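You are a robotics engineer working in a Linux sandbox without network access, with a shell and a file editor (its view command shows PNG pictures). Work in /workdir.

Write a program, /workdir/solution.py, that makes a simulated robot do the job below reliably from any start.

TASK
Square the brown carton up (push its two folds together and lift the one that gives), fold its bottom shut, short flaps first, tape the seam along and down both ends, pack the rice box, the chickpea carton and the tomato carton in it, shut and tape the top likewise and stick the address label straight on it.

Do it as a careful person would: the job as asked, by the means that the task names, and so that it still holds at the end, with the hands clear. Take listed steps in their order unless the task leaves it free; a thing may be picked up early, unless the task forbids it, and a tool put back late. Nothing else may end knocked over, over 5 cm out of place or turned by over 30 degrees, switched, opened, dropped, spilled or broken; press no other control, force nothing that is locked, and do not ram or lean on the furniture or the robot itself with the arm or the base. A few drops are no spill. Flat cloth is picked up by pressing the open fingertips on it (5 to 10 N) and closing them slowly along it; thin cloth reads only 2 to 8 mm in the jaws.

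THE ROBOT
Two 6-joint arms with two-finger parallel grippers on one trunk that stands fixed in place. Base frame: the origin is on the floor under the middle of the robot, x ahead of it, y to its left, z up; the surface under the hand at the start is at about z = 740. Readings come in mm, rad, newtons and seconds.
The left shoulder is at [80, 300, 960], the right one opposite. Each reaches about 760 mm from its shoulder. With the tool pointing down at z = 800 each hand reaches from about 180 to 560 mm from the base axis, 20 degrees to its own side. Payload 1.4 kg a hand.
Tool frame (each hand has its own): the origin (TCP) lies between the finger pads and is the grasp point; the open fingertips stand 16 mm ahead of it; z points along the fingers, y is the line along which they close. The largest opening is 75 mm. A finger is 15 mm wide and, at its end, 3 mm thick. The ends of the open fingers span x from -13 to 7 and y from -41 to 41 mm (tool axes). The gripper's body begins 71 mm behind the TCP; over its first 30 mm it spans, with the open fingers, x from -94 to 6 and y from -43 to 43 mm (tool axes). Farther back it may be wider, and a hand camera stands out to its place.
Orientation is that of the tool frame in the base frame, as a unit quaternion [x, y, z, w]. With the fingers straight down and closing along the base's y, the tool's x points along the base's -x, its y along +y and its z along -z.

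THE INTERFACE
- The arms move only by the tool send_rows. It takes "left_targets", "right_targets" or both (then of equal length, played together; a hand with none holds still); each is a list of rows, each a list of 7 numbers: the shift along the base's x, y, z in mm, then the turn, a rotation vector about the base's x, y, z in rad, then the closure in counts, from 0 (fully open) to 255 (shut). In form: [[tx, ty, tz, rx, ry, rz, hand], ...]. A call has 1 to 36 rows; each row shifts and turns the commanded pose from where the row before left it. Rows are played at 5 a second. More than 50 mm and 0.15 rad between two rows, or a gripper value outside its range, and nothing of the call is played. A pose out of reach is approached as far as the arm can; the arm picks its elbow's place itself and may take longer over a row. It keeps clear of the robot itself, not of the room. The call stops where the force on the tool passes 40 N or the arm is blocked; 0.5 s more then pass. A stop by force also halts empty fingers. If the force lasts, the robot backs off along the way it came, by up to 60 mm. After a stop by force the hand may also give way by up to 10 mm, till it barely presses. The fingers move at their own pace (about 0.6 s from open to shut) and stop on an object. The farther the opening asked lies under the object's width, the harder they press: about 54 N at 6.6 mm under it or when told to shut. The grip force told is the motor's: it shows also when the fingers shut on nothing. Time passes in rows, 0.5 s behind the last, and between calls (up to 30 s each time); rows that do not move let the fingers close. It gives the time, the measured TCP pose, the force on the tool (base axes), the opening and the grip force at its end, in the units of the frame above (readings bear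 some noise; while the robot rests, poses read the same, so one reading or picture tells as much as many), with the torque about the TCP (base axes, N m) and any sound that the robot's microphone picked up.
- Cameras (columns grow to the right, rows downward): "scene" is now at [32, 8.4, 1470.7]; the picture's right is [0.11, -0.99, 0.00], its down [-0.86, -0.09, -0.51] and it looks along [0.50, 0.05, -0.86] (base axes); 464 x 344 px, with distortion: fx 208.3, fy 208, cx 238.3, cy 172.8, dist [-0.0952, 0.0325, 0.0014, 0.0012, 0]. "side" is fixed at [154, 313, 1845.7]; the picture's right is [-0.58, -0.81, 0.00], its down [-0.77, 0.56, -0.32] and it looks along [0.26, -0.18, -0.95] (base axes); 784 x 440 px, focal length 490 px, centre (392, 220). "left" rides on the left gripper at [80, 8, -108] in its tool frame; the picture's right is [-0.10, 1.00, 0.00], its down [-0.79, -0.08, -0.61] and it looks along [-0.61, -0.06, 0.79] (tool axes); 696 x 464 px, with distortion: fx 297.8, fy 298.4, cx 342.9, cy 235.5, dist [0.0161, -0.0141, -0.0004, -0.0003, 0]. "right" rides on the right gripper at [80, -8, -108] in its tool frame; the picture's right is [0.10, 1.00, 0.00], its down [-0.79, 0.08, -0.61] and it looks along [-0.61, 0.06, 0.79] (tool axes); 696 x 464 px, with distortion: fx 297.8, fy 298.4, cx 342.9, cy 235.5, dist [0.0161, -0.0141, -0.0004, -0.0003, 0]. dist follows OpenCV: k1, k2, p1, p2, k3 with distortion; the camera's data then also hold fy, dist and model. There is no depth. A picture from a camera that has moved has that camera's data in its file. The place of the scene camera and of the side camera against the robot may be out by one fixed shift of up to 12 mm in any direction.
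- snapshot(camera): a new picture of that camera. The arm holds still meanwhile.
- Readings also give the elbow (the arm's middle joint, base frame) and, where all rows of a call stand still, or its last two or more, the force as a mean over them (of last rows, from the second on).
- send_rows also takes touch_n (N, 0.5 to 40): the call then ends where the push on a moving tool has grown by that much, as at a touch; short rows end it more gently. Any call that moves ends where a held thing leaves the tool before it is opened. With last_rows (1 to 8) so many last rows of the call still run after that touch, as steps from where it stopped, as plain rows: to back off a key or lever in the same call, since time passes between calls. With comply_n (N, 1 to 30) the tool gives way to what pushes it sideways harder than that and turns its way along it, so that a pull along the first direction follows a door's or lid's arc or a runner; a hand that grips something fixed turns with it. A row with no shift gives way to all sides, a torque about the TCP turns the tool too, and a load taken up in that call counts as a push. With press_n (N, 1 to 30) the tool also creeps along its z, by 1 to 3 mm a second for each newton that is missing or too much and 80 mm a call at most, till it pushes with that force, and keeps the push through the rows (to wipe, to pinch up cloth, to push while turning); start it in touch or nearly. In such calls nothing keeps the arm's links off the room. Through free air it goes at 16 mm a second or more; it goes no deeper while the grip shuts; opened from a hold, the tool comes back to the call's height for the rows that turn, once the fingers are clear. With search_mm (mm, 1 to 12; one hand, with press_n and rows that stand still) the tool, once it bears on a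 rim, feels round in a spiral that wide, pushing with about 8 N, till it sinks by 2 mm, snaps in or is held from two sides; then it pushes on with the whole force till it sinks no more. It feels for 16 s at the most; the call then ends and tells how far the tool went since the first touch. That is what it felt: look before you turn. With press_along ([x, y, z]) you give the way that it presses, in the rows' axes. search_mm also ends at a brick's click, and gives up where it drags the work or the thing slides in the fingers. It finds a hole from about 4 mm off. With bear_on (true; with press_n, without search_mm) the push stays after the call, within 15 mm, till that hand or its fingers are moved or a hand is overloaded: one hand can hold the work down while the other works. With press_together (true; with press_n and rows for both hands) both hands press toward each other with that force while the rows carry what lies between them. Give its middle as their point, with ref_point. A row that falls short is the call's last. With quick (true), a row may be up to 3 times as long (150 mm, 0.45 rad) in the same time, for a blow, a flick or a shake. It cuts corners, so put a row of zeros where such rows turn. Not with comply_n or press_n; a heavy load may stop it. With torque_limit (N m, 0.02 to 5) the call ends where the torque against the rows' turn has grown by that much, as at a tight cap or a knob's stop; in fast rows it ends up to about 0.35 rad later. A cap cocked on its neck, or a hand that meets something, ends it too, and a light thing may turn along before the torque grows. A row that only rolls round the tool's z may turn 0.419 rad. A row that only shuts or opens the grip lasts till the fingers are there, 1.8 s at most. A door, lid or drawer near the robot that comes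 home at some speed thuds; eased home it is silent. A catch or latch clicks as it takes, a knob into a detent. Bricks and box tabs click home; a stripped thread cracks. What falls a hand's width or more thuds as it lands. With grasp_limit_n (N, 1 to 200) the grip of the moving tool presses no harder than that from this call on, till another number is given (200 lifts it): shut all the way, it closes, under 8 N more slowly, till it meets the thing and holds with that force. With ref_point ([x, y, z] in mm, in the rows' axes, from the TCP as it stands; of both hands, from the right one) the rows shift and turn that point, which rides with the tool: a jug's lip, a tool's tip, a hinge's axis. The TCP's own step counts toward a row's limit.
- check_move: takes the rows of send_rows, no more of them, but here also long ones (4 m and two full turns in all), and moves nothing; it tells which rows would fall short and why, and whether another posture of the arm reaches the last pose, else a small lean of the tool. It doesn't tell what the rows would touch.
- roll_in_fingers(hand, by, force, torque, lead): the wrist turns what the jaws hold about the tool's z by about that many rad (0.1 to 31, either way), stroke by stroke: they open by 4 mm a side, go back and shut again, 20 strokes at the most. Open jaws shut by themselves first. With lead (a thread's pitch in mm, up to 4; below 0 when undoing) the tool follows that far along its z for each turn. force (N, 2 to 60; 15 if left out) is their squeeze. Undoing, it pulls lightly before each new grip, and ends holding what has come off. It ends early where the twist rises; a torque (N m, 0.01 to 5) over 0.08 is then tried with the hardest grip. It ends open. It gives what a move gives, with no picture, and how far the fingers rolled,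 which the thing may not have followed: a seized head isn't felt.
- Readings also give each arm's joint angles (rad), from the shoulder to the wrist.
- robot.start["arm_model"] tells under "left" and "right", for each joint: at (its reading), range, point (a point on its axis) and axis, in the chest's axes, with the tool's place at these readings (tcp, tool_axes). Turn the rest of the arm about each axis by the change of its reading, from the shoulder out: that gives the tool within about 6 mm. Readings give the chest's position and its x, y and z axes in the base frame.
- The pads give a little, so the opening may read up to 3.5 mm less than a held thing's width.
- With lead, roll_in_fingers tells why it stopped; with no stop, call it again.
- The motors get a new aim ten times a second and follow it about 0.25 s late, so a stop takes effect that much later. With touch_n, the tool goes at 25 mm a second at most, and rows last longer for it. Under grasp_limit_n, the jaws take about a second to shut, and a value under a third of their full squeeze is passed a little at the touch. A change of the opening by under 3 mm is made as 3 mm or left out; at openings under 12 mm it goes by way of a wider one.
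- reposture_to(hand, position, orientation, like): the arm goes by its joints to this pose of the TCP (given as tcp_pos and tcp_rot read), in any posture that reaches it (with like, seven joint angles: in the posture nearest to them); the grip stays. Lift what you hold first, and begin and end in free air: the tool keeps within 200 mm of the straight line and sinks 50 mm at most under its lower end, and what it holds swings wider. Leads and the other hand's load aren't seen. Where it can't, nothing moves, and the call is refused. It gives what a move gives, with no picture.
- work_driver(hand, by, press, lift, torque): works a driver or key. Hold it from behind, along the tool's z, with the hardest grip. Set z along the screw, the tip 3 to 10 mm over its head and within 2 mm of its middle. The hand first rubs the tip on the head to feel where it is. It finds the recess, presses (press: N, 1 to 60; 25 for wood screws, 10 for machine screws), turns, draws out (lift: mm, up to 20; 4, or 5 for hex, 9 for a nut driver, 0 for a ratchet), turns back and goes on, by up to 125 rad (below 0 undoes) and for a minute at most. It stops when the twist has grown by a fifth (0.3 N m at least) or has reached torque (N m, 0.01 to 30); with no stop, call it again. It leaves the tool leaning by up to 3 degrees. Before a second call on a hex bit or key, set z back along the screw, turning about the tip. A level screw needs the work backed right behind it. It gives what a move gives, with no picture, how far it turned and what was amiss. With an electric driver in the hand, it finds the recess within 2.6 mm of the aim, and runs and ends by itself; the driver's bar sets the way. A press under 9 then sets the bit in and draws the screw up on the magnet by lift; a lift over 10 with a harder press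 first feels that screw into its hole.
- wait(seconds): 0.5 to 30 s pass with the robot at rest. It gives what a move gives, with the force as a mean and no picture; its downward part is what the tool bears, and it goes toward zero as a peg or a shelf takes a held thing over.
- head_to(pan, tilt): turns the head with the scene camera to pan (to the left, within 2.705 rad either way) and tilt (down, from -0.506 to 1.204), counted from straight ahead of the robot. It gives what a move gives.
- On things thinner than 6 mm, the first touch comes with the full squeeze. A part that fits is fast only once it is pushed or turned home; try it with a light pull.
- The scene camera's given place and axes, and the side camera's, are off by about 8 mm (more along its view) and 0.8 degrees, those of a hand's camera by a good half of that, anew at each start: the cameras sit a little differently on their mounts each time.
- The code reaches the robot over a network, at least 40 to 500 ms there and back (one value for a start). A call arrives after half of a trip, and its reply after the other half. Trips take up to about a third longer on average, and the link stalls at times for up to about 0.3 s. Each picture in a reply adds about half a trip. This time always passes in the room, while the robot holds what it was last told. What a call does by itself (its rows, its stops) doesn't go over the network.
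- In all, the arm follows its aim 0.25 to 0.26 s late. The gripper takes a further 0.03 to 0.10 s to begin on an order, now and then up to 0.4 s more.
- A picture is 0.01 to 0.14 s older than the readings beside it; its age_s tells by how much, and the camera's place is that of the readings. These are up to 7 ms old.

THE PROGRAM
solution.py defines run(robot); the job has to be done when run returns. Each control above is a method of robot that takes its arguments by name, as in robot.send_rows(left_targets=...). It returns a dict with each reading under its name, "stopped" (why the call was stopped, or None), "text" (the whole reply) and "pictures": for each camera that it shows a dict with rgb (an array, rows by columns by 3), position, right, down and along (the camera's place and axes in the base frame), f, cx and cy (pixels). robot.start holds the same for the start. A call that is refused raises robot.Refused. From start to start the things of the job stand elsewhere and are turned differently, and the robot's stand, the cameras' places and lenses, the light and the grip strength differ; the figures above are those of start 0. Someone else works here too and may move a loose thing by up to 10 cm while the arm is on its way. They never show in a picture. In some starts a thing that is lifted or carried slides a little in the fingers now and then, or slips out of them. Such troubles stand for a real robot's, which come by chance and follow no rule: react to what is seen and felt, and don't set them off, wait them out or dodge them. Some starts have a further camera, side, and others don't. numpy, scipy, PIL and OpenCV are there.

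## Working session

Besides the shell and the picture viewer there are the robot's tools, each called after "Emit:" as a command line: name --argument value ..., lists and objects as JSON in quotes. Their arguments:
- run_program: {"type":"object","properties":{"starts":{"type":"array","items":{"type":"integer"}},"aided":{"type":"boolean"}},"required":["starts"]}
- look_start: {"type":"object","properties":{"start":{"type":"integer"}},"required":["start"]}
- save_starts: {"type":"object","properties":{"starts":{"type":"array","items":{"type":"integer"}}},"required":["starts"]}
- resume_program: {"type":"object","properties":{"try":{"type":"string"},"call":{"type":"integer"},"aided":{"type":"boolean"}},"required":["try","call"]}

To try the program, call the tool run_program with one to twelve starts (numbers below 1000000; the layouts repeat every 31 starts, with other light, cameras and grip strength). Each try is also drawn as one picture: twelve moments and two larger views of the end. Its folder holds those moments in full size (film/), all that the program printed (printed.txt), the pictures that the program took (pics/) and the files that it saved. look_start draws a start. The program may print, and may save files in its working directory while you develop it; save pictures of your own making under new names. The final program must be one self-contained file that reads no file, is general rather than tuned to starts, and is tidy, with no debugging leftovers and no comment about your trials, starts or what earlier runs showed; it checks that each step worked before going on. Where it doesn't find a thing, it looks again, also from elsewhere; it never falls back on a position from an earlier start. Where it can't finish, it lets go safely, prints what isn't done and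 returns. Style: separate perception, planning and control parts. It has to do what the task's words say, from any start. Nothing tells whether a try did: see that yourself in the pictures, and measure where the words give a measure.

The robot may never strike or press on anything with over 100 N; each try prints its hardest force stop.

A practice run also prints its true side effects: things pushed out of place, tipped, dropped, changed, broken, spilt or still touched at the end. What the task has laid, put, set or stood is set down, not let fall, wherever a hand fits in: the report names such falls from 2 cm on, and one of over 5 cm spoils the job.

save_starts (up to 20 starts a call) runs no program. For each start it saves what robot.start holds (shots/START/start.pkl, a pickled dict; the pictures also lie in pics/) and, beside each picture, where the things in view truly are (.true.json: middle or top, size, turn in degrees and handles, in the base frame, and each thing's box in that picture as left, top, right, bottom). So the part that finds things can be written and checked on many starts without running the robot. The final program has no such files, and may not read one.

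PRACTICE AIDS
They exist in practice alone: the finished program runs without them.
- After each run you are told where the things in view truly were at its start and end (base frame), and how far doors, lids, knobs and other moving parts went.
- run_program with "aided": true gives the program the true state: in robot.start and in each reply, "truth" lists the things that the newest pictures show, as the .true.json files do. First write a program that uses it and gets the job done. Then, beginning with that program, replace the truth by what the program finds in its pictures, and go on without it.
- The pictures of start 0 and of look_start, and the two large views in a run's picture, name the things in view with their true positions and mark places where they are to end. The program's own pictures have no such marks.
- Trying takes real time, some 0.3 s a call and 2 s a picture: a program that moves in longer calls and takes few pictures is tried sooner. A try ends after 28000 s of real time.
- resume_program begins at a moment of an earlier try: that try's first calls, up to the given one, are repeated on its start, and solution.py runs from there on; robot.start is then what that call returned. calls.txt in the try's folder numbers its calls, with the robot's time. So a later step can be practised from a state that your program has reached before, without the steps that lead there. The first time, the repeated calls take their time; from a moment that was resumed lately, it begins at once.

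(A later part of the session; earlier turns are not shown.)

```bash
cd /workdir && cat src/00_base.py src/05_camera.py src/10_shapes.py
```

```text
import copy
import itertools

import cv2
import numpy as np
from scipy.sparse.csgraph import dijkstra
from scipy.spatial.transform import Rotation as Rot

HANDS = ("left", "right")
SIDE = {"left": 1.0, "right": -1.0}
EX, EY, EZ = np.eye(3)
TABLE = 740.0
TIP = np.array([1.0, 0.0, 16.0])  # the fingertips in the tool frame


class Failure(Exception):
    """A step that could not be finished."""


class Dropped(Failure):
    """What a hand held has left it."""


def vec(*a):
    return np.array(a, float)


def unit(v):
    v = np.asarray(v, float)
    return v / np.linalg.norm(v)


def turn(axis, deg):
    """Rotation matrix about an axis."""
    return Rot.from_rotvec(unit(axis) * np.radians(deg)).as_matrix()


def frame(z, y):
    """Tool orientation with the fingers along z, closing as nearly as can be along y."""
    z = unit(z)
    y = unit(np.asarray(y, float) - z * np.dot(y, z))
    return np.column_stack([np.cross(y, z), y, z])


def frame_zx(z, x):
    """Tool orientation with the fingers along z and the camera's side towards x."""
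    return frame(z, np.cross(z, x))


def rotvec(R):
    return Rot.from_matrix(R).as_rotvec()


def pose_of(x):
    """A pose from a shift in mm and a rotation vector in degrees."""
    return np.asarray(x[:3], float), Rot.from_rotvec(np.radians(x[3:6])).as_matrix()


def wrap(deg, period=360.0):
    return (deg + period / 2) % period - period / 2


class ArmModel:
    """Closed-form kinematics of one arm, elbow up."""
    RANGE = np.array([[-2.583, 2.583], [-1.536, 2.059], [0.035, 3.054],
                      [-1.536, 1.536], [0.035, 3.107], [-2.059, 2.059]])
    UPPER, FORE, BEND = 264.0, float(np.hypot(245.0, 60.0)), float(np.arctan2(60.0, 245.0))
    SPRING = np.array([330.0, 330.0, 330.0, 13.5, 13.3, 9.5])  # N m per rad

    def __init__(self, hand):
        self.base = vec(60.0, 300.0 * SIDE[hand], 960.0)

    def solve(self, p, R):
        """Joint angles, and the least distance to a joint's end (rad; below 0: out of reach)."""
        x, z = R[:, 0], R[:, 2]
        wrist = p - 166.3 * z - 44.0 * x
        d = wrist - self.base
        q1 = np.arctan2(d[1], d[0])
        r, t = vec(np.cos(q1), np.sin(q1), 0), vec(-np.sin(q1), np.cos(q1), 0)
        pitch = np.arctan2(z @ r, z[2]) % (2 * np.pi)
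        a = np.sin(pitch) * r + np.cos(pitch) * EZ
        q5 = np.pi / 2 + np.arcsin(np.clip(z @ t, -1, 1))
        x0 = np.cos(pitch) * r - np.sin(pitch) * EZ
        q6 = np.arctan2(-x0 @ R[:, 1], x0 @ x)
        j4 = wrist - 74.0 * a
        shoulder = self.base + 20.0 * r
        e = j4 - shoulder
        dist = np.linalg.norm(e)
        c = (dist ** 2 - self.UPPER ** 2 - self.FORE ** 2) / (2 * self.UPPER * self.FORE)
        bend = np.arccos(np.clip(c, -1, 1))
        q2 = np.arctan2(e @ r, e[2]) - np.arctan2(self.FORE * np.sin(bend), self.UPPER + self.FORE * np.cos(bend))
        q3 = bend + self.BEND
        q = vec(q1, q2, q3, pitch - q2 - q3, q5, q6)
        margin = min(np.min(q - self.RANGE[:, 0]), np.min(self.RANGE[:, 1] - q),
                     (self.UPPER + self.FORE - 3 - dist) / 100.0)
        return q, margin

    def margin(self, p, R):
        return self.solve(p, R)[1]

    def links(self, q):
        """Tool position and orientation, elbow, fourth joint and wrist at joint angles (any leading shape)."""
        q = np.moveaxis(np.asarray(q, float), -1, 0)[..., None]
        r, t = np.cos(q[0]) * EX + np.sin(q[0]) * EY, np.cos(q[0]) * EY - np.sin(q[0]) * EX
        along = lambda angle: np.sin(angle) * r + np.cos(angle) * EZ
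        elbow = self.base + 20 * r + self.UPPER * along(q[1])
        j4 = elbow + self.FORE * along(q[1] + q[2] - self.BEND)
        a, b = along(q[1] + q[2] + q[3]), along(q[1] + q[2] + q[3] + np.pi / 2)
        wrist = j4 + 74 * a
        z, c = np.sin(q[4]) * a - np.cos(q[4]) * t, np.cos(q[4]) * a + np.sin(q[4]) * t
        x, y = np.cos(q[5]) * b + np.sin(q[5]) * c, np.cos(q[5]) * c - np.sin(q[5]) * b
        return wrist + 166.3 * z + 44 * x, np.stack([x, y, z], -1), elbow, j4, wrist

    def place(self, q):
        """The tool pose at these joint angles."""
        return self.links(q)[:2]

    def joints(self, pose):
        return np.clip(self.solve(*pose[:2])[0], self.RANGE[:, 0], self.RANGE[:, 1])

    def pushing(self, p, R, loads):
        """The pose to command so that the soft arm, at (p, R), exerts forces at points of the tool frame."""
        if not loads:
            return p, R
        q = self.solve(p, R)[0]
        ps, Rs = self.place(q + np.vstack([np.zeros(6), np.eye(6) * 1e-5]))
        torque = np.zeros(6)
        for force, local in loads:
            points = ps + Rs @ np.asarray(local, float)
            torque += (points[1:] - points[0]) @ force / 1e-2
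        p1, R1 = self.place(q + torque / self.SPRING)
        return p + p1 - ps[0], R1 @ Rs[0].T @ R


# ---------------------------------------------------------------- perception: pictures and outlines

class View:
    """One picture, freed of its distortion, with its camera's place. error: how the camera truly sits on its mount."""

    def __init__(self, pic, zoom, error=np.zeros(6)):
        lens = np.array([[pic["f"], 0, pic["cx"]], [0, pic.get("fy", pic["f"]), pic["cy"]], [0, 0, 1.0]])
        self.size = tuple(int(n * zoom * 1.1) for n in pic["rgb"].shape[1::-1])
        self.focal, self.middle = pic["f"] * zoom, np.array(self.size) / 2
        ideal = np.array([[self.focal, 0, self.middle[0]], [0, self.focal, self.middle[1]], [0, 0, 1.0]])
        maps = cv2.initUndistortRectifyMap(lens, np.array(pic.get("dist", np.zeros(5)), float), None, ideal, self.size, cv2.CV_32FC1)
        self.rgb = cv2.remap(pic["rgb"].astype(np.float32), *maps, cv2.INTER_LINEAR, borderMode=cv2.BORDER_REPLICATE)
        self.inside = cv2.remap(np.ones(pic["rgb"].shape[:2], np.float32), *maps, cv2.INTER_LINEAR) > 0.99
        self.told = np.array(pic["position"], float), Rot.from_matrix(
            np.column_stack([pic["right"], pic["down"], pic["along"]])).as_matrix()
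        self.origin, self.axes = compose(self.told, pose_of(error))

    def project(self, points):
        """Pixels of base-frame points (any leading shape)."""
        c = (np.asarray(points, float) - self.origin) @ self.axes
        return c[..., :2] / np.maximum(c[..., 2:], 10.0) * self.focal + self.middle

    def on_level(self, pixels, height):
        """Where the pixels' rays come to that height."""
        d = (np.asarray(pixels, float) - self.middle) / self.focal @ self.axes.T[:2] + self.axes[:, 2]
        return self.origin + d * (height - self.origin[2]) / d[..., 2:]

    def sample(self, image, points):
        return lookup(image, self.project(points))

    def mask(self, solids):
        """1 where these solids show; each is given by the points of its convex hull."""
        mask = np.zeros(self.size[::-1], np.uint8)
        for solid in solids:
            cv2.fillConvexPoly(mask, cv2.convexHull(np.round(self.project(solid) * 8).astype(np.int32)), 1, shift=3)
        return mask

    def covered(self, spheres, margin):
        """Where these spheres may show."""
        mask, depths = np.zeros(self.size[::-1], np.uint8), (spheres[:, :3] - self.origin) @ self.axes[:, 2]
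        for pixel, radius, depth in zip(self.project(spheres[:, :3]), spheres[:, 3] + margin, depths):
            if depth > 30:
                slant = np.hypot(1, np.linalg.norm(pixel - self.middle) / self.focal)
                cv2.circle(mask, tuple(int(x) for x in pixel), int(radius / depth * self.focal * min(slant, 1.5)), 1, -1)
        return mask > 0


def lookup(image, pixels):
    pixels = np.asarray(pixels, np.float32)
    return cv2.remap(image, pixels[..., 0], pixels[..., 1], cv2.INTER_LINEAR)


def grid(origin, row_step, column_step, rows, columns):
    r, c = np.mgrid[:rows, :columns]
    return np.asarray(origin, float) + r[..., None] * row_step + c[..., None] * column_step


def outline(view, solids):
    """Points along the outline of some solids, as weights of their corners, and the outward normals in the picture."""
    pixels, ends = view.project(np.vstack(solids)), np.cumsum([0] + [len(solid) for solid in solids])
    weights, normals = [], []
    for first, last in zip(ends, ends[1:]):
        hull = first + cv2.convexHull(pixels[first:last].astype(np.float32), returnPoints=False)[:, 0]
        for i, j in zip(hull, np.roll(hull, -1)):
            d = pixels[j] - pixels[i]
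            count = int(np.clip(np.linalg.norm(d) / 3, 1, 60))
            share = (np.arange(count) + 0.5) / count
            weights.append(np.zeros((count, len(pixels))))
            weights[-1][:, i], weights[-1][:, j] = 1 - share, share
            normals += [vec(d[1], -d[0]) / (np.linalg.norm(d) + 1e-9)] * count
    weights, normals = np.vstack(weights), np.array(normals)
    beside = view.project(weights @ np.vstack(solids)) + 1.8 * normals
    free = lookup(view.mask(solids).astype(np.float32), beside[None])[0] < 0.5
    return weights[free], normals[free]


def snap(view, evidence, shape, guess, leeway, reach):
    """Fits the outline of shape(parameters), a list of solids, to where the evidence drops, within reach pixels.
    leeway: how far each parameter may be off. Gives the parameters and the share of the visible outline that was found."""
    guess, leeway, known = np.array(guess, float), np.array(leeway, float), (evidence != 0).astype(np.float32)
    x, found = guess.copy(), 0.0
    for span in (reach, (reach + 3) / 2, 3, 3):
        weights, normals = outline(view, shape(x))
        points = lambda p: view.project(weights @ np.vstack(shape(p)))
        at, offsets = points(x), np.arange(-span - 3, span + 3.1, 0.5)
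        lines = at[:, None] + normals[:, None] * offsets[:, None]
        sums, seen = np.cumsum(lookup(evidence, lines), 1), np.cumsum(lookup(known, lines), 1)
        seen, offsets = seen[:, 10:-2] - seen[:, 2:-10] > 7.5, offsets[6:-6] + 0.25
        steps = (2 * sums[:, 6:-6] - sums[:, :-12] - sums[:, 12:]) / 12 * seen
        peak = np.argmax(steps * (1 - 0.3 * (offsets / span) ** 2), 1)
        height = steps[np.arange(len(at)), peak]
        near = np.maximum(steps - 0.7 * height[:, None], 0) * (np.abs(offsets - offsets[peak, None]) < 2.1)
        wanted, strength = near @ offsets / (near.sum(1) + 1e-9), np.clip(height * 4 - 0.6, 0, 1)
        slopes = np.column_stack([np.sum((points(x + step) - at) * normals, 1) * 100 for step in np.diag(leeway / 100)])
        trust = strength
        for scale in np.geomspace(span, max(span / 4, 1.2), 6):
            move = np.linalg.solve(slopes.T * trust @ slopes + 2 * np.eye(len(x)), slopes.T * trust @ wanted - 2 * (x - guess) / leeway)
            trust = strength / (1 + ((wanted - slopes @ move) / scale) ** 2) ** 2
        visible = max(np.sum(seen[:, len(offsets) // 2]), len(at) / 3)
        x, found = x + move * leeway, np.sum(strength * (np.abs(wanted - slopes @ move) < 1.5)) / visible
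    return x, found


def slide(view, layers, reach):
    """layers: pairs of evidence and solids, each hiding those before it. Finds the shift of up to reach pixels at which
    they cover most evidence; gives the sum of that, its mean over the pixels that bear any, and the shift on the table."""
    masks = [view.mask(solids) for _, solids in layers]
    u, v, width, height = cv2.boundingRect(np.bitwise_or.reduce(masks))
    if not width:
        return -np.inf, -1.0, np.zeros(2)
    hidden, total, known = np.zeros((height, width), np.float32), 0, 0
    for (evidence, _), mask in zip(layers[::-1], masks[::-1]):
        shown = mask[v:v + height, u:u + width] * (1 - hidden)
        hidden += shown
        around = np.pad(evidence, reach)[v:v + height + 2 * reach, u:u + width + 2 * reach]
        total = total + cv2.matchTemplate(around, shown, cv2.TM_CCORR)
        known = known + cv2.matchTemplate((around != 0).astype(np.float32), shown, cv2.TM_CCORR)
    _, score, _, at = cv2.minMaxLoc(total)
    middle = np.vstack(layers[-1][1]).mean(0)
    shift = view.on_level(view.project(middle) + at - reach, middle[2]) - middle
    return score, score / max(known[at[::-1]], hidden.sum() / 2), shift[:2]


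def search(view, look, guesses, reach):
    """Slides look(parameters), a list of layers, from each guess; the first two parameters are a place on the table.
    Gives the best sum of evidence, its mean and the parameters."""
    found = []
    for guess in guesses:
        x = np.array(guess, float)
        for span in (reach, 6):
            score, mean, shift = slide(view, look(x), span)
            x[:2] += shift
        found.append((score, mean, x))
    return max(found, key=lambda result: result[0])


def disc(centre, radius, axes=np.eye(3), length=0.0):
    """The corners of a round plate or cylinder about the third axis."""
    rim = [(radius * np.cos(a), radius * np.sin(a), z) for a in np.arange(16) * np.pi / 8 for z in {-length / 2, length / 2}]
    return centre + np.array(rim) @ axes.T


class Colours:
    """Evidence for each colour in a view: from -1 (another colour) to 1, and 0 where nothing can be told."""
    WHITE = vec(134, 128, 114)  # how the grey table shows to an average camera

    def __init__(self, view, hidden, grey=WHITE):
        r, g, b = np.moveaxis(view.rgb / grey, -1, 0)
        total = r + b + 0.08
        red, yellow = (r - g) / total, (g - b) / total
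        warm = red + yellow
        tests = {"card": [(warm - 0.14) / 0.14],
                 "grey": [(0.14 - warm) / 0.1],
                 "red": [(red - 0.26) / 0.12, (red - 2 * yellow) / 0.15],
                 "orange": [(warm - 0.41) / 0.08, (2 * yellow - red) / 0.1, (1.6 * red - yellow) / 0.08],
                 "yellow": [(yellow - 0.25) / 0.08, (yellow - 1.6 * red) / 0.08],
                 "white": [(b - 1.15) / 0.35],
                 "dark": [(0.62 - r) / 0.25]}
        self.known = view.inside & ~hidden
        self.tests = tests

    def __getitem__(self, colour):
        return (np.clip(np.min(self.tests[colour], 0) + 1e-6, -1, 1) * self.known).astype(np.float32)


# ---------------------------------------------------------------- planning: shapes and clearance

class Box:
    """An oriented box; axes is a rotation matrix or a heading in degrees."""

    def __init__(self, centre, size, axes=0.0):
        self.centre, self.half = np.array(centre, float), np.array(size, float) / 2
        self.axes = turn(EZ, axes) if np.isscalar(axes) else axes

    @property
    def pose(self):
        return self.centre, self.axes

    def distance(self, points):
        d = np.abs((points - self.centre) @ self.axes) - self.half
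        return np.linalg.norm(np.maximum(d, 0), axis=-1) + np.minimum(d.max(-1), 0)

    def corners(self):
        return self.centre + (np.array(list(itertools.product((-1, 1), repeat=3))) * self.half) @ self.axes.T

    def moved(self, pose):
        """This box, given in the frame of a pose, in the base frame."""
        return Box(pose[0] + pose[1] @ self.centre, 2 * self.half, pose[1] @ self.axes)

    def spheres(self):
        """Rows of centre and radius that fill the box."""
        r = np.clip(self.half.min(), 10, 22)
        spans = [np.linspace(-max(h - r, 0), max(h - r, 0), int(np.ceil(h / r))) for h in self.half]
        centres = self.centre + np.array(list(itertools.product(*spans))) @ self.axes.T
        return np.column_stack([centres, np.full(len(centres), r * 1.1)])


def compose(pose, local):
    return pose[0] + pose[1] @ local[0], pose[1] @ local[1]


def inverse(pose):
    return -pose[1].T @ pose[0], pose[1].T


def raised(pose, height):
    return pose[0] + EZ * height, pose[1]


def tool_at(R, point, local=TIP):
    """The tool pose that puts a point of the tool frame at a point of the base frame."""
    return np.asarray(point, float) - R @ np.asarray(local, float), R


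def heading(direction):
    return np.degrees(np.arctan2(direction[1], direction[0]))


# Spheres (x, y, z, radius) in the tool frame; a finger's y counts outward from its pad.
FINGER = np.array([[1, 1.5, 14, 2], [-7, 2, 8, 2.5], [1, 4, 2, 5], [-15, 3, -3, 4], [-2, 7, -12, 8],
                   [-22, 6, -14, 7], [-5, 11, -28, 11], [-26, 11, -30, 11], [-46, 9, -33, 10], [-66, 9, -43, 10],
                   [-84, 9, -47, 9], [-6, 13, -45, 12], [-30, 13, -46, 12], [-55, 13, -48, 11]], float)
PALM = np.array([[x, y, -65, 13] for x in (-7, -32, -56, -81) for y in (-30, 0, 30)]
                + [[-44, 0, z, 29] for z in (-95, -120, -145, -166)] + [[-80, 0, -88, 17]]
                + [[x, 0, -116, 9] for x in (0, 20, 40, 60)] + [[85, 0, -113, 19]], float)
NOTHING = np.zeros((0, 4))
ARM = {h: ArmModel(h) for h in HANDS}


def arm_spheres(hand, q, opening, held=NOTHING):
    """Spheres that fill a hand, what it holds, its wrist and arm, at joint angles (any leading shape)."""
    p, R, elbow, j4, wrist = ARM[hand].links(q)
    outer = FINGER + vec(0, opening / 2, 0, 0)
    local = np.vstack([outer, outer * vec(1, -1, 1, 1), PALM, held])
    across = np.cross(EZ, wrist - ARM[hand].base)
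    back = np.cross((wrist - j4) / 74, across / np.linalg.norm(across, axis=-1, keepdims=True))
    links = [wrist + 45 * back, wrist + 68 * back, (wrist + j4) / 2 + 35 * back] + \
            [j4 + (elbow - j4) * k for k in np.linspace(0, 1, 6)] + [elbow + (ARM[hand].base - elbow) * k for k in (0.18, 0.36, 0.54)]
    centres = np.concatenate([p[..., None, :] + local[:, :3] @ np.swapaxes(R, -1, -2), np.stack(links, -2)], -2)
    radii = np.concatenate([local[:, 3], [33, 33, 30, 42, 42, 42, 42, 45, 48, 45, 45, 45]])
    return np.concatenate([centres, np.broadcast_to(radii[:, None], centres.shape[:-1] + (1,))], -1)


def spheres_at(hand, poses, opening, held=NOTHING):
    return arm_spheres(hand, [ARM[hand].joints(pose) for pose in poses], opening, held)


def reach(hand, poses):
    """The least joint margin over these poses."""
    return min(ARM[hand].margin(*pose[:2]) for pose in poses)


def clearance(spheres, boxes):
    return min([np.min(b.distance(spheres[..., :3]) - spheres[..., 3]) for b in boxes] + [1e3])


def gap_between(one, other):
    """Least gap between two sets of spheres, for each leading index."""
    d = np.linalg.norm(one[..., :, None, :3] - other[..., None, :, :3], axis=-1)
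    return np.min(d - one[..., :, None, 3] - other[..., None, :, 3], axis=(-1, -2))


def route(hand, start, end, opening, held, boxes, other, room=40.0):
    """Joint angles from start to end that keep clear of the boxes and of the other arm's spheres."""
    def gaps(q):
        s = arm_spheres(hand, q, opening, held)
        return np.stack([np.min(b.distance(s[..., :3]) - s[..., 3], -1) for b in boxes] + [gap_between(s, other)], -1)

    def line(a, b):
        return np.linspace(a, b, int(np.abs(b - a).max() / 0.07) + 2)

    limits, ends = ARM[hand].RANGE, np.array([start, end])
    at_ends = gaps(ends) - 2

    def free(q):
        away = np.abs(q[:, None] - ends).max(-1)[..., None] * 60
        return np.all(gaps(q) >= np.minimum(room, np.min(at_ends + away, 1)), -1)

    if free(line(start, end)).all():
        return line(start, end)[1:]
    rng = np.random.default_rng(0)
    around = start + (end - start) * rng.choice([0, 0.5, 1], (420, 1))
    nodes = around + rng.normal(size=(420, 6)) * vec(0.6, 0.6, 0.6, 1, 0.7, 0.7) * rng.uniform(0.1, 1, (420, 1))
    nodes = np.clip(nodes, limits[:, 0] + 0.12, limits[:, 1] - 0.12)
    nodes = np.vstack([ends, nodes[free(nodes)]])
    cost = np.linalg.norm((nodes[:, None] - nodes) * vec(1, 1, 1, 0.6, 0.5, 0.3), axis=-1) ** 1.2 + 0.15
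    passed = set()
    for _ in range(600):
        before, path = dijkstra(cost, indices=1, return_predecessors=True)[1], [0]
        if before[0] < 0:
            break
        while path[-1] != 1:
            path.append(before[path[-1]])
        for edge in zip(path, path[1:]):
            if edge not in passed and not free(line(nodes[edge[0]], nodes[edge[1]])).all():
                cost[edge] = cost[edge[::-1]] = 0
                break
            passed.add(edge)
        else:
            return np.vstack([line(nodes[i], nodes[j])[1:] for i, j in zip(path, path[1:])])
    return route(hand, start, end, opening, held, boxes, other, room - 15) if room > 20 else None
```

```bash
cd /workdir && cat src/12_things.py src/14_eyes.py
```

```text
# ---------------------------------------------------------------- planning: the things of the job

RICE, CHICKPEA, TOMATO, GUN, FEEDER = "rice box", "chickpea carton", "tomato carton", "tape gun", "label feeder"
ITEMS = {RICE: (135, 56, 40), CHICKPEA: (125, 56, 42), TOMATO: (95, 54, 38)}
HAND_FOR = {RICE: "left", CHICKPEA: "left", TOMATO: "right", GUN: "right"}

# The gun's frame, as it lies: x to its nose, z up, the origin in the middle of its outline.
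GUN_PARTS = [Box((-89, -17, 0), (128, 26, 36)), Box((36, 7.5, 0), (104, 104, 58)), Box((112, -30, 0), (82, 62, 58))]
GUN_HEIGHT, GUN_WEIGHT, GUN_MASS_CENTRE = 29.0, 4.4, vec(20, 0, 0)
ROLLER, ROLLER_RADIUS = vec(141.5, -50.5, 0), 12.0

# The feeder in the frame of the label that lies on it: y away from the label's free end.
LABEL = (76.0, 114.0)
FEEDER_HEIGHT = 75.0
FEEDER_PARTS = [Box((0, 26, -37.5), (120, 118, 75)), Box((0, 0, 0), LABEL + (3,))]


class Carton:
    """The carton's measures and where it is. Its frame: x along the seams, y from its top to its bottom."""
    LENGTH, WIDTH, BOARD, FLAP = 240.0, 170.0, 3.5, 85.0
    SHORT_HINGE, LONG_HINGE, END = 47.0, 50.5, 123.5

    SPREAD, CREASED, FOLDED = -38.0, 92.0, (48.0, 48.0)  # the angles to which flaps spring back

    def __init__(self, xy, psi, tip=0.0, flat=False, shut=0, short=0.0, long=(0.0, 0.0)):
        """psi: heading of its x. tip: 0 on its side, 90 bottom up, 270 upright. shut: how many of its ends are taped.
        short, long: how far the upper flaps are folded in, of the long ones the near one first."""
        self.psi, self.tip, self.flat, self.shut, self.short, self.long = psi, tip, flat, shut, short, long
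        self.folded = min(long) > 0
        self.left = turn(EZ, psi)[:, 0]
        self.ahead = np.cross(self.left, EZ)
        self.axes = turn(EZ, psi) @ turn(EX, tip)
        flaps = [self.BOARD / 2 if shut > k else 60.0 if self.folded and shut == k else self.FLAP for k in (0, 1)]
        bottom, top = self.LONG_HINGE + vec(*flaps)
        if flat:
            self.local = Box((-self.WIDTH / 2, 0, 0), (self.LENGTH + self.WIDTH, bottom + top, 14))
        else:
            self.local = Box((0, (bottom - top) / 2, 0),
                             (self.LENGTH + 2 * self.BOARD, bottom + top, self.WIDTH + 2 * self.BOARD))
        self.centre = vec(xy[0], xy[1], TABLE - np.min(self.local.corners() @ self.axes[2]))
        self.pose = self.centre, self.axes
        self.box = self.local.moved(self.pose)
        self.rim = self.centre[2] + self.LONG_HINGE + self.BOARD / 2  # the upper face when it stands shut

    def but(self, **changes):
        return Carton(**{**dict(xy=self.centre, psi=self.psi, tip=self.tip, flat=self.flat, shut=self.shut,
                                short=self.short, long=self.long), **changes})

    def distance(self, other):
        """How far a corner lies at most from that of the carton in another place."""
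        return np.linalg.norm(self.box.corners() - other.box.corners(), axis=1).max()

    def point(self, left, ahead, height):
        """A point by its offsets from the carton's middle and its height in the base frame."""
        return self.centre * vec(1, 1, 0) + self.left * left + self.ahead * ahead + EZ * height

    def offsets(self, point):
        """How far a point lies to the left of the middle of the upper face, ahead of it and over it."""
        d = point - self.point(0, 0, self.rim)
        return vec(d @ self.left, d @ self.ahead, d[2])

    def parts(self):
        return [self.box] + [self.short_flap(side, self.short) for side in (1, -1) if self.short < 0]

    def solids(self, skew=0.0):
        """The corners of its convex parts. skew: how far the end walls lean to the right while it lies on its side."""
        if self.flat:
            return [Box(self.point(-self.WIDTH / 2, 0, TABLE + 4), (2 * self.local.half[0] + 3, 2 * self.local.half[1], 8), self.psi).corners()]
        if (self.tip, self.shut) in ((90, 0), (270, 1)):
            flaps = [self.short_flap(side, self.short) for side in (1, -1)] + list(map(self.long_flap, (-1, 1), self.long))
            return [part.corners() for part in [self.body()] + flaps]
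        corners = self.box.corners()
        return [corners + (corners[:, 2:] - TABLE) * (turn(self.ahead, skew) @ EZ - EZ)]

    def body(self):
        """All of the standing carton that is below its upper flaps."""
        height = self.rim - TABLE
        return Box(self.point(0, 0, TABLE + height / 2), 2 * self.local.half * vec(1, 0, 0) + vec(0, self.WIDTH + 7, height), self.psi)

    def on_long_flap(self, away, angle, along, out):
        """A point of the upper far (away = 1) or near (away = -1) long flap when that is folded in by the angle."""
        up = EZ * np.cos(np.radians(angle)) - self.ahead * away * np.sin(np.radians(angle))
        return self.point(along, away * self.WIDTH / 2, self.rim - self.BOARD / 2) + up * out

    def on_short_flap(self, side, angle, across, out):
        """A point of the upper left (side = 1) or right (side = -1) short flap when that is folded in by the angle."""
        up = EZ * np.cos(np.radians(angle)) - self.left * side * np.sin(np.radians(angle))
        return self.point(side * self.LENGTH / 2, across, self.rim - 1.5 * self.BOARD) + up * out

    def short_flap(self, side, angle):
        return Box(self.on_short_flap(side, angle, 0, self.FLAP / 2), (self.BOARD, self.WIDTH, self.FLAP),
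                   turn(self.ahead, side * angle) @ turn(EZ, self.psi))

    def shell(self):
        """The walls and the flaps of the open carton."""
        height = 2 * self.LONG_HINGE
        return [part for k in (1, -1) for part in (
            Box(self.point(0, k * (self.WIDTH + self.BOARD) / 2, self.centre[2] + self.FLAP / 2),
                (self.LENGTH, self.BOARD, height + self.FLAP), self.psi),
            Box(self.point(k * (self.LENGTH + self.BOARD) / 2, 0, self.centre[2]), (self.BOARD, self.WIDTH, height), self.psi),
            self.short_flap(k, self.short))]

    def long_flap(self, away, angle):
        return Box(self.on_long_flap(away, angle, 0, self.FLAP / 2), (self.LENGTH, self.BOARD, self.FLAP),
                   turn(self.left, -away * angle) @ turn(EZ, self.psi))


class Room:
    """Where everything is believed to be."""
    FIXED = [Box((800, 0, TABLE - 100), (1200, 2400, 200)), Box((0, 0, 850), (320, 830, 84)),
             Box((0, 0, 1200), (70, 70, 700)), Box((60, 300, 930), (110, 110, 130)), Box((60, -300, 930), (110, 110, 130))]

    def __init__(self):
        self.poses = {}
        self.sizes = dict(ITEMS)  # length, width and height as each item lies
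        self.carton = None
        self.edge = 250.0  # the table's front

    def imagined(self, carton, *without):
        """The room as it would be with that carton and without the named things."""
        room = copy.copy(self)
        room.carton, room.poses = carton, {name: pose for name, pose in self.poses.items() if name not in without}
        return room

    @property
    def carton_in_way(self):
        return self.carton is not None and not self.carton.flat

    def parts(self, name):
        return {GUN: GUN_PARTS, FEEDER: FEEDER_PARTS}.get(name) or [Box((0, 0, 0), self.sizes[name])]

    def boxes(self, *without):
        """The obstacles but for the named ones."""
        found = [part.moved(pose) for name, pose in self.poses.items() if name not in without for part in self.parts(name)]
        if "carton" not in without:
            found += self.carton.parts() if self.carton else [Box((600, 0, TABLE), (800, 1600, 160))]
        back = Box((self.edge + 600, -50, TABLE + 200), (400, 560, 400))
        return found + [back] + self.FIXED[("table" in without):]

    def spheres(self, name, pose):
        return np.vstack([part.moved(pose).spheres() for part in self.parts(name)])


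# ---------------------------------------------------------------- perception: finding the things

PLATFORM = Box((45, 0, 892), (224, 816, 0)).corners()[::2]  # the robot's own top, by which the scene camera is checked
COLOUR_OF = {RICE: "orange", CHICKPEA: "yellow", TOMATO: "red"}
STRIPE = 9.0  # an item's face is pale along one edge


def appearance(name, pose, size):
    """Pairs of a colour and the solids that show it, each hiding those before it; the last is the sharpest."""
    def box(centre, measures):
        return Box(centre, measures).moved(pose).corners()

    if name == GUN:
        roll = compose(pose, (GUN_PARTS[1].centre, np.eye(3)))
        return [("orange", [disc(roll[0], 55, roll[1], 48)]),
                ("red", [box((-89, -16.7, 0), (128, 23, 34)), disc(roll[0] + 26 * roll[1][:, 2], 37, roll[1])])]
    if name == FEEDER:
        return [("dark", [FEEDER_PARTS[0].moved(pose).corners()]), ("white", [box((0, 0, 0), LABEL + (0,))[::2]])]
    return [(COLOUR_OF[name], [box((0, 0, 0), size)])]


def placed(x):
    """A pose from x, y, heading and height, and from two tilts if they are given."""
    return vec(x[0], x[1], x[3]), turn(EZ, x[2]) @ pose_of([0, 0, 0, *x[4:], 0, 0, 0])[1]


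def parameters(pose):
    return vec(pose[0][0], pose[0][1], heading(pose[1][:, 0]), pose[0][2])


class Eyes:
    """Looks with the head's camera and the hands' ones, and tells the room what it finds."""
    TILT = 1.1

    def __init__(self, hands, room):
        self.hands, self.room = hands, room
        self.mount, self.grey, self.pan = np.zeros(6), Colours.WHITE, None
        self.brown = None  # where the scene camera sees the carton's colour without the carton

    def scene(self, pan=0.0):
        if pan != self.pan:
            self.hands.robot.head_to(pan=pan, tilt=self.TILT)
            self.count()  # DEV
            self.pan = pan
        view = View(self.hands.picture("scene"), 1.0, self.mount)
        return view, Colours(view, view.covered(self.arms(), 10), self.grey)

    def hand_view(self, hand):
        view = View(self.hands.picture(hand), 0.6)
        return view, Colours(view, view.covered(self.hands.spheres(hand)[:2 * len(FINGER) + 12], 3))

    def arms(self):
        bases = [np.append(ARM[hand].base + EZ * z, 45) for hand in HANDS for z in (-40, 20, 70)]
        return np.vstack([self.hands.spheres(hand) for hand in HANDS] + bases)

    # ---- the first look

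    def survey(self):
        self.mount = np.zeros(6)
        self.calibrate(self.scene()[0])
        view, colours = self.scene()
        self.room.edge = self.table_edge(view, colours)
        self.room.carton = self.flat_carton(view, colours)
        self.room.poses.clear()
        for name in (GUN, FEEDER, *ITEMS):
            self.find(name, (view, colours))
        things = self.room.carton.solids() + [solid for name in self.room.poses for solid in self.solids(name)]
        columns, rows = np.meshgrid(*map(np.arange, view.size))
        before_table = view.on_level(np.dstack([columns, rows]), TABLE)[..., 0] < self.room.edge + 6
        brown = (colours["card"] > -0.2) & colours.known & (cv2.dilate(view.mask(things), np.ones((9, 9))) == 0)
        self.brown = before_table | (cv2.dilate(brown.astype(np.uint8), np.ones((3, 3))) > 0)

    def calibrate(self, view):
        """Finds how the camera sits on its mount, and how it shows the grey table."""
        def platform(error):
            p, R = compose(compose(view.told, inverse(pose_of(error))), inverse(view.told))
            return [PLATFORM @ R.T + p]

        warm, known = view.rgb @ vec(1.5, 0, -1), view.inside & ~view.covered(self.arms(), 0)
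        evidence = (1.7 - warm / np.median(warm[known & (view.mask([PLATFORM]) > 0)])) * known
        self.mount, found = snap(view, evidence.astype(np.float32), platform, np.zeros(6), (7, 7, 10, 0.6, 0.6, 0.6), 12)
        print('   mount', self.mount, round(found, 2))  # DEV
        if found < 0.4:
            raise Failure("the scene camera does not see the robot's platform")
        pixels = view.rgb[view.mask([Box((520, 0, TABLE), (300, 900, 0)).corners()]) > 0]
        warm = (pixels[:, 0] - pixels[:, 2]) / (pixels[:, 0] + pixels[:, 2] + 10)
        self.grey = np.median(pixels[(warm < np.percentile(warm, 40)) & (pixels[:, 1] > 60) & (pixels[:, 1] < 200)], 0)

    @staticmethod
    def table_edge(view, colours):
        share = np.mean(view.sample(colours["grey"], grid((206, -400, TABLE), 2 * EX, 4 * EY, 140, 200)) > 0, 1)
        return 206.0 + 2 * np.argmax(np.minimum(share[:-12], share[12:]) > 0.15)

    def flat_carton(self, view, colours):
        card, grey = colours["card"], colours["grey"]

        def look(x):
            carton = Carton(x[:2], x[2], flat=True)
            return [(grey, [Box(carton.box.centre, 2 * carton.box.half + (50, 50, 0), x[2]).corners()]), (card, carton.solids())]

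        _, mean, x = search(view, look, [(450, 80, psi) for psi in range(50, 135, 8)], 70)
        x, found = snap(view, card, lambda x: look(x)[1][1], x, (20, 20, 5), 7)
        print('   flat carton', x, round(mean, 2), round(found, 2))  # DEV
        if mean < 0.4 or found < 0.35:
            raise Failure("the flat carton is not to be seen")
        return Carton(x[:2], x[2], flat=True)

    # ---- loose things

    def solids(self, name):
        return [solid for _, solids in appearance(name, self.room.poses[name], self.room.sizes.get(name)) for solid in solids]

    def find(self, name, sight=None):
        """Looks for a thing all over the table; the head turns if it does not show straight ahead."""
        for pan in (0.0, 0.6, -0.6):
            if self.locate(name, *(sight if sight and not pan else self.scene(pan))):
                return
        raise Failure("the %s is not to be seen" % name)

    def locate(self, name, view, colours):
        room = self.room
        others = [solid for other in (GUN, FEEDER) if other != name and other in room.poses for solid in self.solids(other)]
        free = 1 - view.mask(others + (room.carton.solids() if room.carton_in_way else []))
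        evidence = {colour: colours[colour] * free for colour, _ in appearance(name, (np.zeros(3), np.eye(3)), (1, 1, 1))}
        if name == FEEDER:
            evidence["white"] = cv2.morphologyEx(evidence["white"], cv2.MORPH_CLOSE, np.ones((5, 5)))
        sizes = [ITEMS[name], np.array(ITEMS[name])[[0, 2, 1]]] if name in ITEMS else [None]
        found = []
        for size in sizes:
            def look(x, size=size):
                return [(evidence[colour], solids) for colour, solids in appearance(name, placed(x), size)]

            height = TABLE + (GUN_HEIGHT if name == GUN else FEEDER_HEIGHT if name == FEEDER else size[2] / 2)
            turns = range(0, 180 if name in ITEMS else 360, 30)
            x = search(view, look, [(450, y, yaw, height) for y in (-450, 0, 450) for yaw in turns], 90)[2]
            score, mean, x = search(view, look, [x + vec(0, 0, yaw, 0) for yaw in range(-20, 21, 8)], 6)
            x, _ = snap(view, look(x)[-1][0], lambda x: look(x)[-1][1], x, (10, 10, 8, 0.01), 3)
            found.append((score if size is sizes[0] else 0.85 * score, mean, x, size))
        _, mean, x, size = max(found, key=lambda result: result[0])
        self.told(name, x, mean, size)  # DEV
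        if mean < 0.2:
            return False
        if name in ITEMS:
            room.sizes[name] = size
            if name in room.poses:
                before = heading(room.poses[name][1][:, 0])
                x[2] = before + wrap(x[2] - before, 180)
        room.poses[name] = placed(x)
        return True

    def close_up(self, hand, name):
        """A thing's pose as the hand's readings would have it, or None if it is not about where it was thought to be."""
        view, colours = self.hand_view(hand)
        size = np.array(self.room.sizes[name]) - STRIPE * EY if name in ITEMS else None
        colour = appearance(name, self.room.poses[name], size)[-1][0]
        evidence = cv2.morphologyEx(colours[colour], cv2.MORPH_CLOSE, np.ones((5, 5))) * colours.known

        def solids(x):
            return appearance(name, placed(x), size)[-1][1]

        guess = parameters(self.room.poses[name])
        _, mean, x = search(view, lambda x: [(evidence, solids(x))], [guess + vec(0, 0, yaw, 0) for yaw in (-8, 0, 8)], 30)
        x, found = snap(view, evidence, solids, np.append(x, (0, 0)), (12, 12, 6, 6, 1.5, 1.5), 9)
        p, R = placed(x)
        if name in ITEMS:
            pale = [np.median(view.sample(view.rgb, grid(p + R @ (size * vec(-0.3, side / 2, 0.5) + side * 3 * EY), R[:, 0] * 2,
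                                                          R[:, 1] * side, 30, 4))[..., 2]) for side in (1, -1)]
            p = p + R[:, 1] * STRIPE / 2 * np.sign(pale[0] - pale[1])
        self.told(name, np.concatenate([p[:2], x[2:]]), mean, found)  # DEV
        if mean < 0.3 or found < 0.3 or np.linalg.norm(x[:2] - guess[:2]) > 35:
            return None
        return p, turn(EZ, x[2])

    # ---- the carton

    def card(self, colours):
        return colours["card"] * ~self.brown

    def find_carton(self, *expected):
        """Finds the carton near where it is expected, in the likeliest of the expected states."""
        view, colours = self.scene()
        evidence, found = self.card(colours), []
        for carton in expected or [self.room.carton]:
            def solids(x, carton=carton):
                return carton.but(xy=x[:2], psi=x[2]).solids(x[3])

            skewed = carton.tip == 0 and not carton.flat
            guesses = [(*carton.centre[:2], carton.psi + yaw, skew) for yaw in (0, -9, 9, -20, 20) for skew in (0, 18)[:1 + skewed]]
            x = search(view, lambda x: [(evidence, solids(x))], guesses, 45)[2]
            x, share = snap(view, evidence, solids, x, (10, 10, 4, 10 if skewed else 0.01), 6)
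            found.append((*slide(view, [(evidence, solids(x))], 0)[:2], share, carton.but(xy=x[:2], psi=x[2])))
        _, mean, share, carton = max(found, key=lambda result: result[0])
        self.told_carton(carton, found, x)  # DEV
        if mean < 0.5 or share < 0.25:
            raise Failure("the carton is not to be seen as expected")
        self.room.carton = carton
        return carton
```

```bash
cd /workdir && sed -n 1,290p src/15_plans.py
```

```text
# ---------------------------------------------------------------- planning: grasps, places and paths

def fitness(hand, poses, opening, boxes, held=NOTHING):
    """1 for poses well within reach and clear of the boxes, 0 or less for those that are not."""
    margin = reach(hand, poses) / 0.2
    if margin <= 0:
        return margin
    return min(1.0, margin, clearance(spheres_at(hand, poses, opening, held), boxes) / 25)


class Plan:
    """fit: the lowest score among the choices made; the plan can be played if that is above zero.
    A plan for the carton has paths for both hands, which begin in free air with the fingers at its opening."""
    fit, opening = 1.0, 0.0

    def choose(self, candidates, score):
        top, choice = max(((score(c), c) for c in candidates), key=lambda pair: pair[0])
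        self.fit = min(self.fit, top)
        return choice

    def checked(self):
        print('    plan', type(self).__name__, round(self.fit, 2))  # DEV
        if self.fit <= 0:
            raise Failure("no way found for " + type(self).__name__.lower())
        return self


def fittest(plans, enough=0.7):
    """The first plan that fits well, or else the best."""
    tried = []
    for plan in plans:
        if plan.fit >= enough:
            return plan
        tried.append(plan)
    return max(tried, key=lambda plan: plan.fit)


def between(start, goal, k):
    """The carton on its way from one rest to another."""
    return start.but(xy=start.centre + (goal.centre - start.centre) * k, psi=start.psi + (goal.psi - start.psi) * k,
                     tip=start.tip + (goal.tip - start.tip) * k)


def leaning(hand, point, lean):
    """A tool orientation that points down, leaning away from the arm's shoulder."""
    return turn(EZ, heading(point - ARM[hand].base)) @ turn(EY, -lean) @ frame(-EZ, EY)


def along_seam(hand, carton, tilt, lean):
    """A tool that comes from its own end of the carton, tilted from upright, with the camera outward."""
    outward = carton.left * SIDE[hand]
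    return turn(carton.left, -lean) @ frame_zx(-EZ - outward * np.tan(np.radians(tilt)), outward)


def pressed(pose, force):
    """A waypoint at which the fingertips push down."""
    return pose[0], pose[1], [(-EZ * force, TIP)]


# ---- things in one hand

def grasp_from_above(point, lean, yaw=0):
    """A tool pose in a lying thing's frame that closes across the thing's y; with no yaw the camera is towards -x."""
    return np.array(point, float), turn(EZ, yaw) @ turn(EY, -lean) @ frame(-EZ, EY)


TAPING_GRASP = grasp_from_above((-45, -17, -5), 0, 180)


def grasps_of(room, name):
    if name == GUN:
        return [grasp_from_above((-80, -17, -3), lean) for lean in (10, 20, 30)]
    return [grasp_from_above((0, 0, room.sizes[name][2] / 2 - 8), lean, yaw) for lean in (5, 15, 25, 35) for yaw in (0, 180)]


def grasp_fitness(room, name, pose, grasp):
    tool = compose(pose, grasp)
    others = room.boxes(name, "table") if room.carton_in_way else room.boxes(name, "table", "carton")
    return fitness(HAND_FOR[name], [tool, raised(tool, 60)], 75, others)


class Taking(Plan):
    def __init__(self, room, name, grasp):
        self.grasp, self.fit = grasp, grasp_fitness(room, name, room.poses[name], grasp)


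class Moving(Plan):
    """A grasp that serves both where a thing is and where it is to go."""

    def __init__(self, room, name, place):
        self.place = place
        self.grasp = self.choose(grasps_of(room, name), lambda g: min(
            grasp_fitness(room, name, pose, g) for pose in (room.poses[name], place)))


def working_grasps(room, name):
    """The grasps by which a thing can do its part."""
    if name == GUN:
        return [TAPING_GRASP]
    upright = room.imagined(Carton((450, 0), 90, tip=270, shut=1, short=Carton.SPREAD))
    return [option[1] for option in Packing.options(upright, name) if option[0] > 0.65]


def parking(room, name, keep_clear, for_now=False):
    """The move to the nearest place that is clear of some spheres and where a working grasp is easy, or for now any."""
    now, hand, working = room.poses[name], HAND_FOR[name], working_grasps(room, name)
    others = room.boxes(name, "table")
    taking = max(grasp_fitness(room, name, now, grasp) for grasp in grasps_of(room, name))
    places = [(vec(x, SIDE[hand] * y, now[0][2]), turn(EZ, yaw)) for x in range(280, 660, 20) for y in range(240, 740, 20)
              for yaw in range(-180, 180, 15)]
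    places.sort(key=lambda p: np.linalg.norm(p[0] - now[0]) + 30 * np.linalg.norm(p[1] - now[1]))
    for least, wanted in [(0.7, working), (0.3, working)] + [(0.3, grasps_of(room, name))] * for_now:
        for place in places:
            parts = [part.moved(place) for part in room.parts(name)]
            if parts[len(parts) // 2].corners()[:, 0].min() < room.edge + 10:
                continue
            grasps = [g for g in wanted if reach(hand, [compose(place, g)]) > 0.2 * least]
            if not grasps or clearance(keep_clear, parts) < 25 or clearance(room.spheres(name, place), others) < 35:
                continue
            if any(grasp_fitness(room, name, place, g) > least for g in grasps):
                plan = Moving(room, name, place)
                if plan.fit > min(least, taking) / 2:
                    return plan
    raise Failure("no free place for the " + name)


# ---- opening the carton

class Dragging(Plan):
    """Two fingertips pressed on the flat carton slide it over the table."""

    def __init__(self, room, goal):
        way = [between(room.carton, goal, k) for k in np.linspace(0, 1, 6)]
        boxes, self.paths = room.boxes("table", "carton"), {}
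        for hand, spots in (("left", (70, 95, 40)), ("right", (-240, -265, -200))):
            def path(choice):
                points = [c.point(choice[0], -choice[1], TABLE + 12) for c in way]
                poses = [tool_at(leaning(hand, p, choice[2]), p) for p in points]
                return [raised(poses[0], 50)] + poses + [raised(poses[-1], 60)]

            self.paths[hand] = path(self.choose(itertools.product(spots, (0, 20, 35), (5, 12, 20)),
                                                lambda c: fitness(hand, path(c), 0, boxes) - c[2] / 200))


class Squaring(Plan):
    """Fingertip paths that raise the flat carton: the left tip at the fold that stays down, the right at the other."""
    OUTSIDE, BEYOND = 28.0, 133.0

    def __init__(self, room):
        self.carton = room.carton
        boxes = room.boxes(GUN, "table", "carton", *ITEMS)

        def score(hand, **choice):
            vars(self).update(choice)
            return fitness(hand, self.sweep(hand), 0, boxes)

        self.lean = self.choose((15, 20, 8), lambda c: score("left", lean=c))
        self.swing = self.choose(range(0, 60, 5), lambda c: score("right", swing=c))
        self.paths = {hand: self.sweep(hand) for hand in HANDS}

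    def tool(self, hand, tilt):
        c = self.carton
        R = turn(c.ahead, -SIDE[hand] * tilt)
        R = R @ turn(c.left, -self.lean) if hand == "left" else turn(EZ, -self.swing) @ R
        return R @ frame(-EZ, c.left)

    def spoke(self, angle):
        """The direction of the end walls when the carton is open by that angle."""
        return EZ * np.sin(np.radians(angle)) - self.carton.left * np.cos(np.radians(angle))

    def fold(self, hand, angle):
        c = self.carton
        low = c.point(c.LENGTH / 2, 0, TABLE)
        return low if hand == "left" else low - c.left * c.LENGTH + self.spoke(angle) * c.WIDTH + EZ * c.BOARD

    def at(self, hand, angle):
        tilts = (36, 36, 45, 45) if hand == "left" else (45, 55, 55, 45)
        return tool_at(self.tool(hand, np.interp(angle, (0, 30, 90, 120), tilts)), self.fold(hand, angle))

    def outside(self, hand):
        """Where a fingertip comes down to the table."""
        point = self.fold(hand, 0) + self.carton.left * SIDE[hand] * self.OUTSIDE
        return tool_at(self.at(hand, 0)[1], vec(point[0], point[1], TABLE))

    def squeezing(self, hand, drift, angle, force):
        """A waypoint at which the fingertips push the folds together. drift: where the fold was felt, less where it was seen."""
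        line = unit(self.fold("left", angle) - self.fold("right", angle))
        p, R = self.at(hand, angle)
        if hand == "left":
            return p + drift, R, [(-line * vec(1, 1, 0) * force - EZ * 1.5, TIP)]
        return p + drift - EZ * min(angle, 6), R, [(line * force, TIP)]

    def bending(self, drift, angle, force, back=0.0):
        """A waypoint at which the right fingertips alone bend the walls past square, so that they stay square."""
        p, R = self.at("right", angle)
        return p + drift + self.spoke(angle) * back, R, [(-(self.spoke(angle) + EZ) / 2 * force, TIP)]

    def sweep(self, hand):
        return [raised(self.outside(hand), 60), self.outside(hand)] + \
               [self.at(hand, a) for a in (0, 30, 60, 90) + (() if hand == "left" else (self.BEYOND,))]


# ---- the carton between both hands

class Clamping(Plan):
    """A way of holding the carton between both hands by its end walls, and the poses of the line between them."""
    OUTSIDE, LIFT = 26.0, 14.0

    @property
    def paths(self):
        return {hand: [self.at(hand, self.ends[0], gap) for gap in (self.OUTSIDE + 12, 8)] for hand in HANDS}

    def at(self, hand, pose, outside=0.0):
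        return compose(pose, tool_at(self.tools[hand], EX * SIDE[hand] * (Carton.END + outside)))

    def sweep(self, hand):
        return [self.at(hand, pose) for pose in self.way[::3]] + [self.at(hand, end, self.OUTSIDE) for end in self.ends]

    def follow(self, start, goal, spot, steps):
        """The way of a spot of the carton's frame."""
        cartons = [between(start, goal, k) for k in np.linspace(0, 1, steps)]
        poses = [(c.centre + c.axes @ spot, turn(EZ, c.psi) @ turn(EX, c.tip - start.tip)) for c in cartons]
        self.ends, self.way = (poses[0], poses[-1]), [raised(pose, self.LIFT) for pose in poses]

    def tumble(self, start, goal, spot, steps):
        """The way of a spot from which the carton swings a quarter turn; it comes down rolling over its lowest edge."""
        corners = start.local.corners() * vec(0, 1, 1)
        edge = corners[np.argmin(corners @ between(start, goal, 0.5).axes[2])]
        first, last = (c.centre + c.axes @ edge for c in (start, goal))
        shares, poses = np.linspace(0, 1, steps), []
        for k in shares:
            c = between(start, goal, k)
            poses.append((first + (last - first) * min(1, 2 * k) + c.axes @ (spot - edge),
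                          turn(EZ, c.psi) @ turn(EX, min(110 * k, 75))))
        self.ends = poses[0], poses[-1]
        self.way = [raised(pose, np.interp(k, (0, 0.35, 0.6, 1), (14, 24, 6, 4))) for k, pose in zip(shares, poses)]


class Standing(Clamping):
    """Open fingers keep the carton square while they stand it bottom up."""
    opening, force, SPLAY = 60.0, 10.0, 14.0

    def __init__(self, room, goal):
        start, boxes, self.tools = room.carton, room.boxes("carton", GUN, *ITEMS), {}
        self.goal = goal

        def score(choice):
            back = turn(EX, choice[0]) @ EZ
            self.follow(start, goal, EZ * choice[1], 19)
            for h in HANDS:
                self.tools[h] = frame_zx(-SIDE[h] * EX + back * np.tan(np.radians(self.SPLAY)), -back)
            return min(fitness(h, self.sweep(h), self.opening, boxes) for h in HANDS) - choice[1] / 400

        score(self.choose(itertools.product(range(85, 125, 5), (0, 20, 40)), score))


class Carrying(Clamping):
    """Closed fingertips carry the braced carton. They hold it where it hangs the way it is to be set down."""
    SPOTS = {(90, 180): (-8, -62), (180, 270): (-36, 0), (90, 90): (10, 0), (180, 180): (-13, -30), (270, 270): (-10, 0)}

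    def __init__(self, room, goal):
        start, boxes, self.tools = room.carton, room.boxes("carton"), {}
        self.goal, self.force = goal, 10.0 if start.tip == 270 and (start.folded or start.shut == 2) else 6.0
        spot = vec(0, *self.SPOTS[start.tip, goal.tip])
        if start.tip == goal.tip:
            self.follow(start, goal, spot, 10)
        else:
            self.tumble(start, goal, spot, 22)
        for hand in HANDS:
            def score(lean):
                self.tools[hand] = turn(EX, -lean) @ frame(-EZ - EX * SIDE[hand] * np.tan(np.radians(50)), EX)
                return fitness(hand, self.sweep(hand), 0, boxes) - abs(lean - 30) / 1000

            score(self.choose(range(0, 110, 10), score))


class Workplace(Plan):
    """A place where the flat carton can be squared and stood up, and the spheres that have to be free for that."""
    PLACES = [((x, y), psi) for y, psi in ((0, 90), (25, 95), (55, 100), (-20, 90)) for x in (472, 455, 440, 420, 400, 380)]
    ZONE = Box((480, -70, TABLE + 22), (300, 540, 44)).spheres()  # stays free for the squared carton

    def __init__(self, room, xy, psi):
        self.flat = Carton(xy, psi, flat=True)
        side = self.flat.but(flat=False)
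        self.standing = side.but(xy=(min(xy[0], max(435, room.edge + 92)), xy[1]), tip=90)
        plans = Squaring(room.imagined(self.flat)), Standing(room.imagined(side), self.standing)
        lane = np.vstack([between(room.carton, self.flat, k).box.spheres() for k in (0, 0.5, 1)])
        feeder = [part.moved(room.poses[FEEDER]) for part in FEEDER_PARTS]
```

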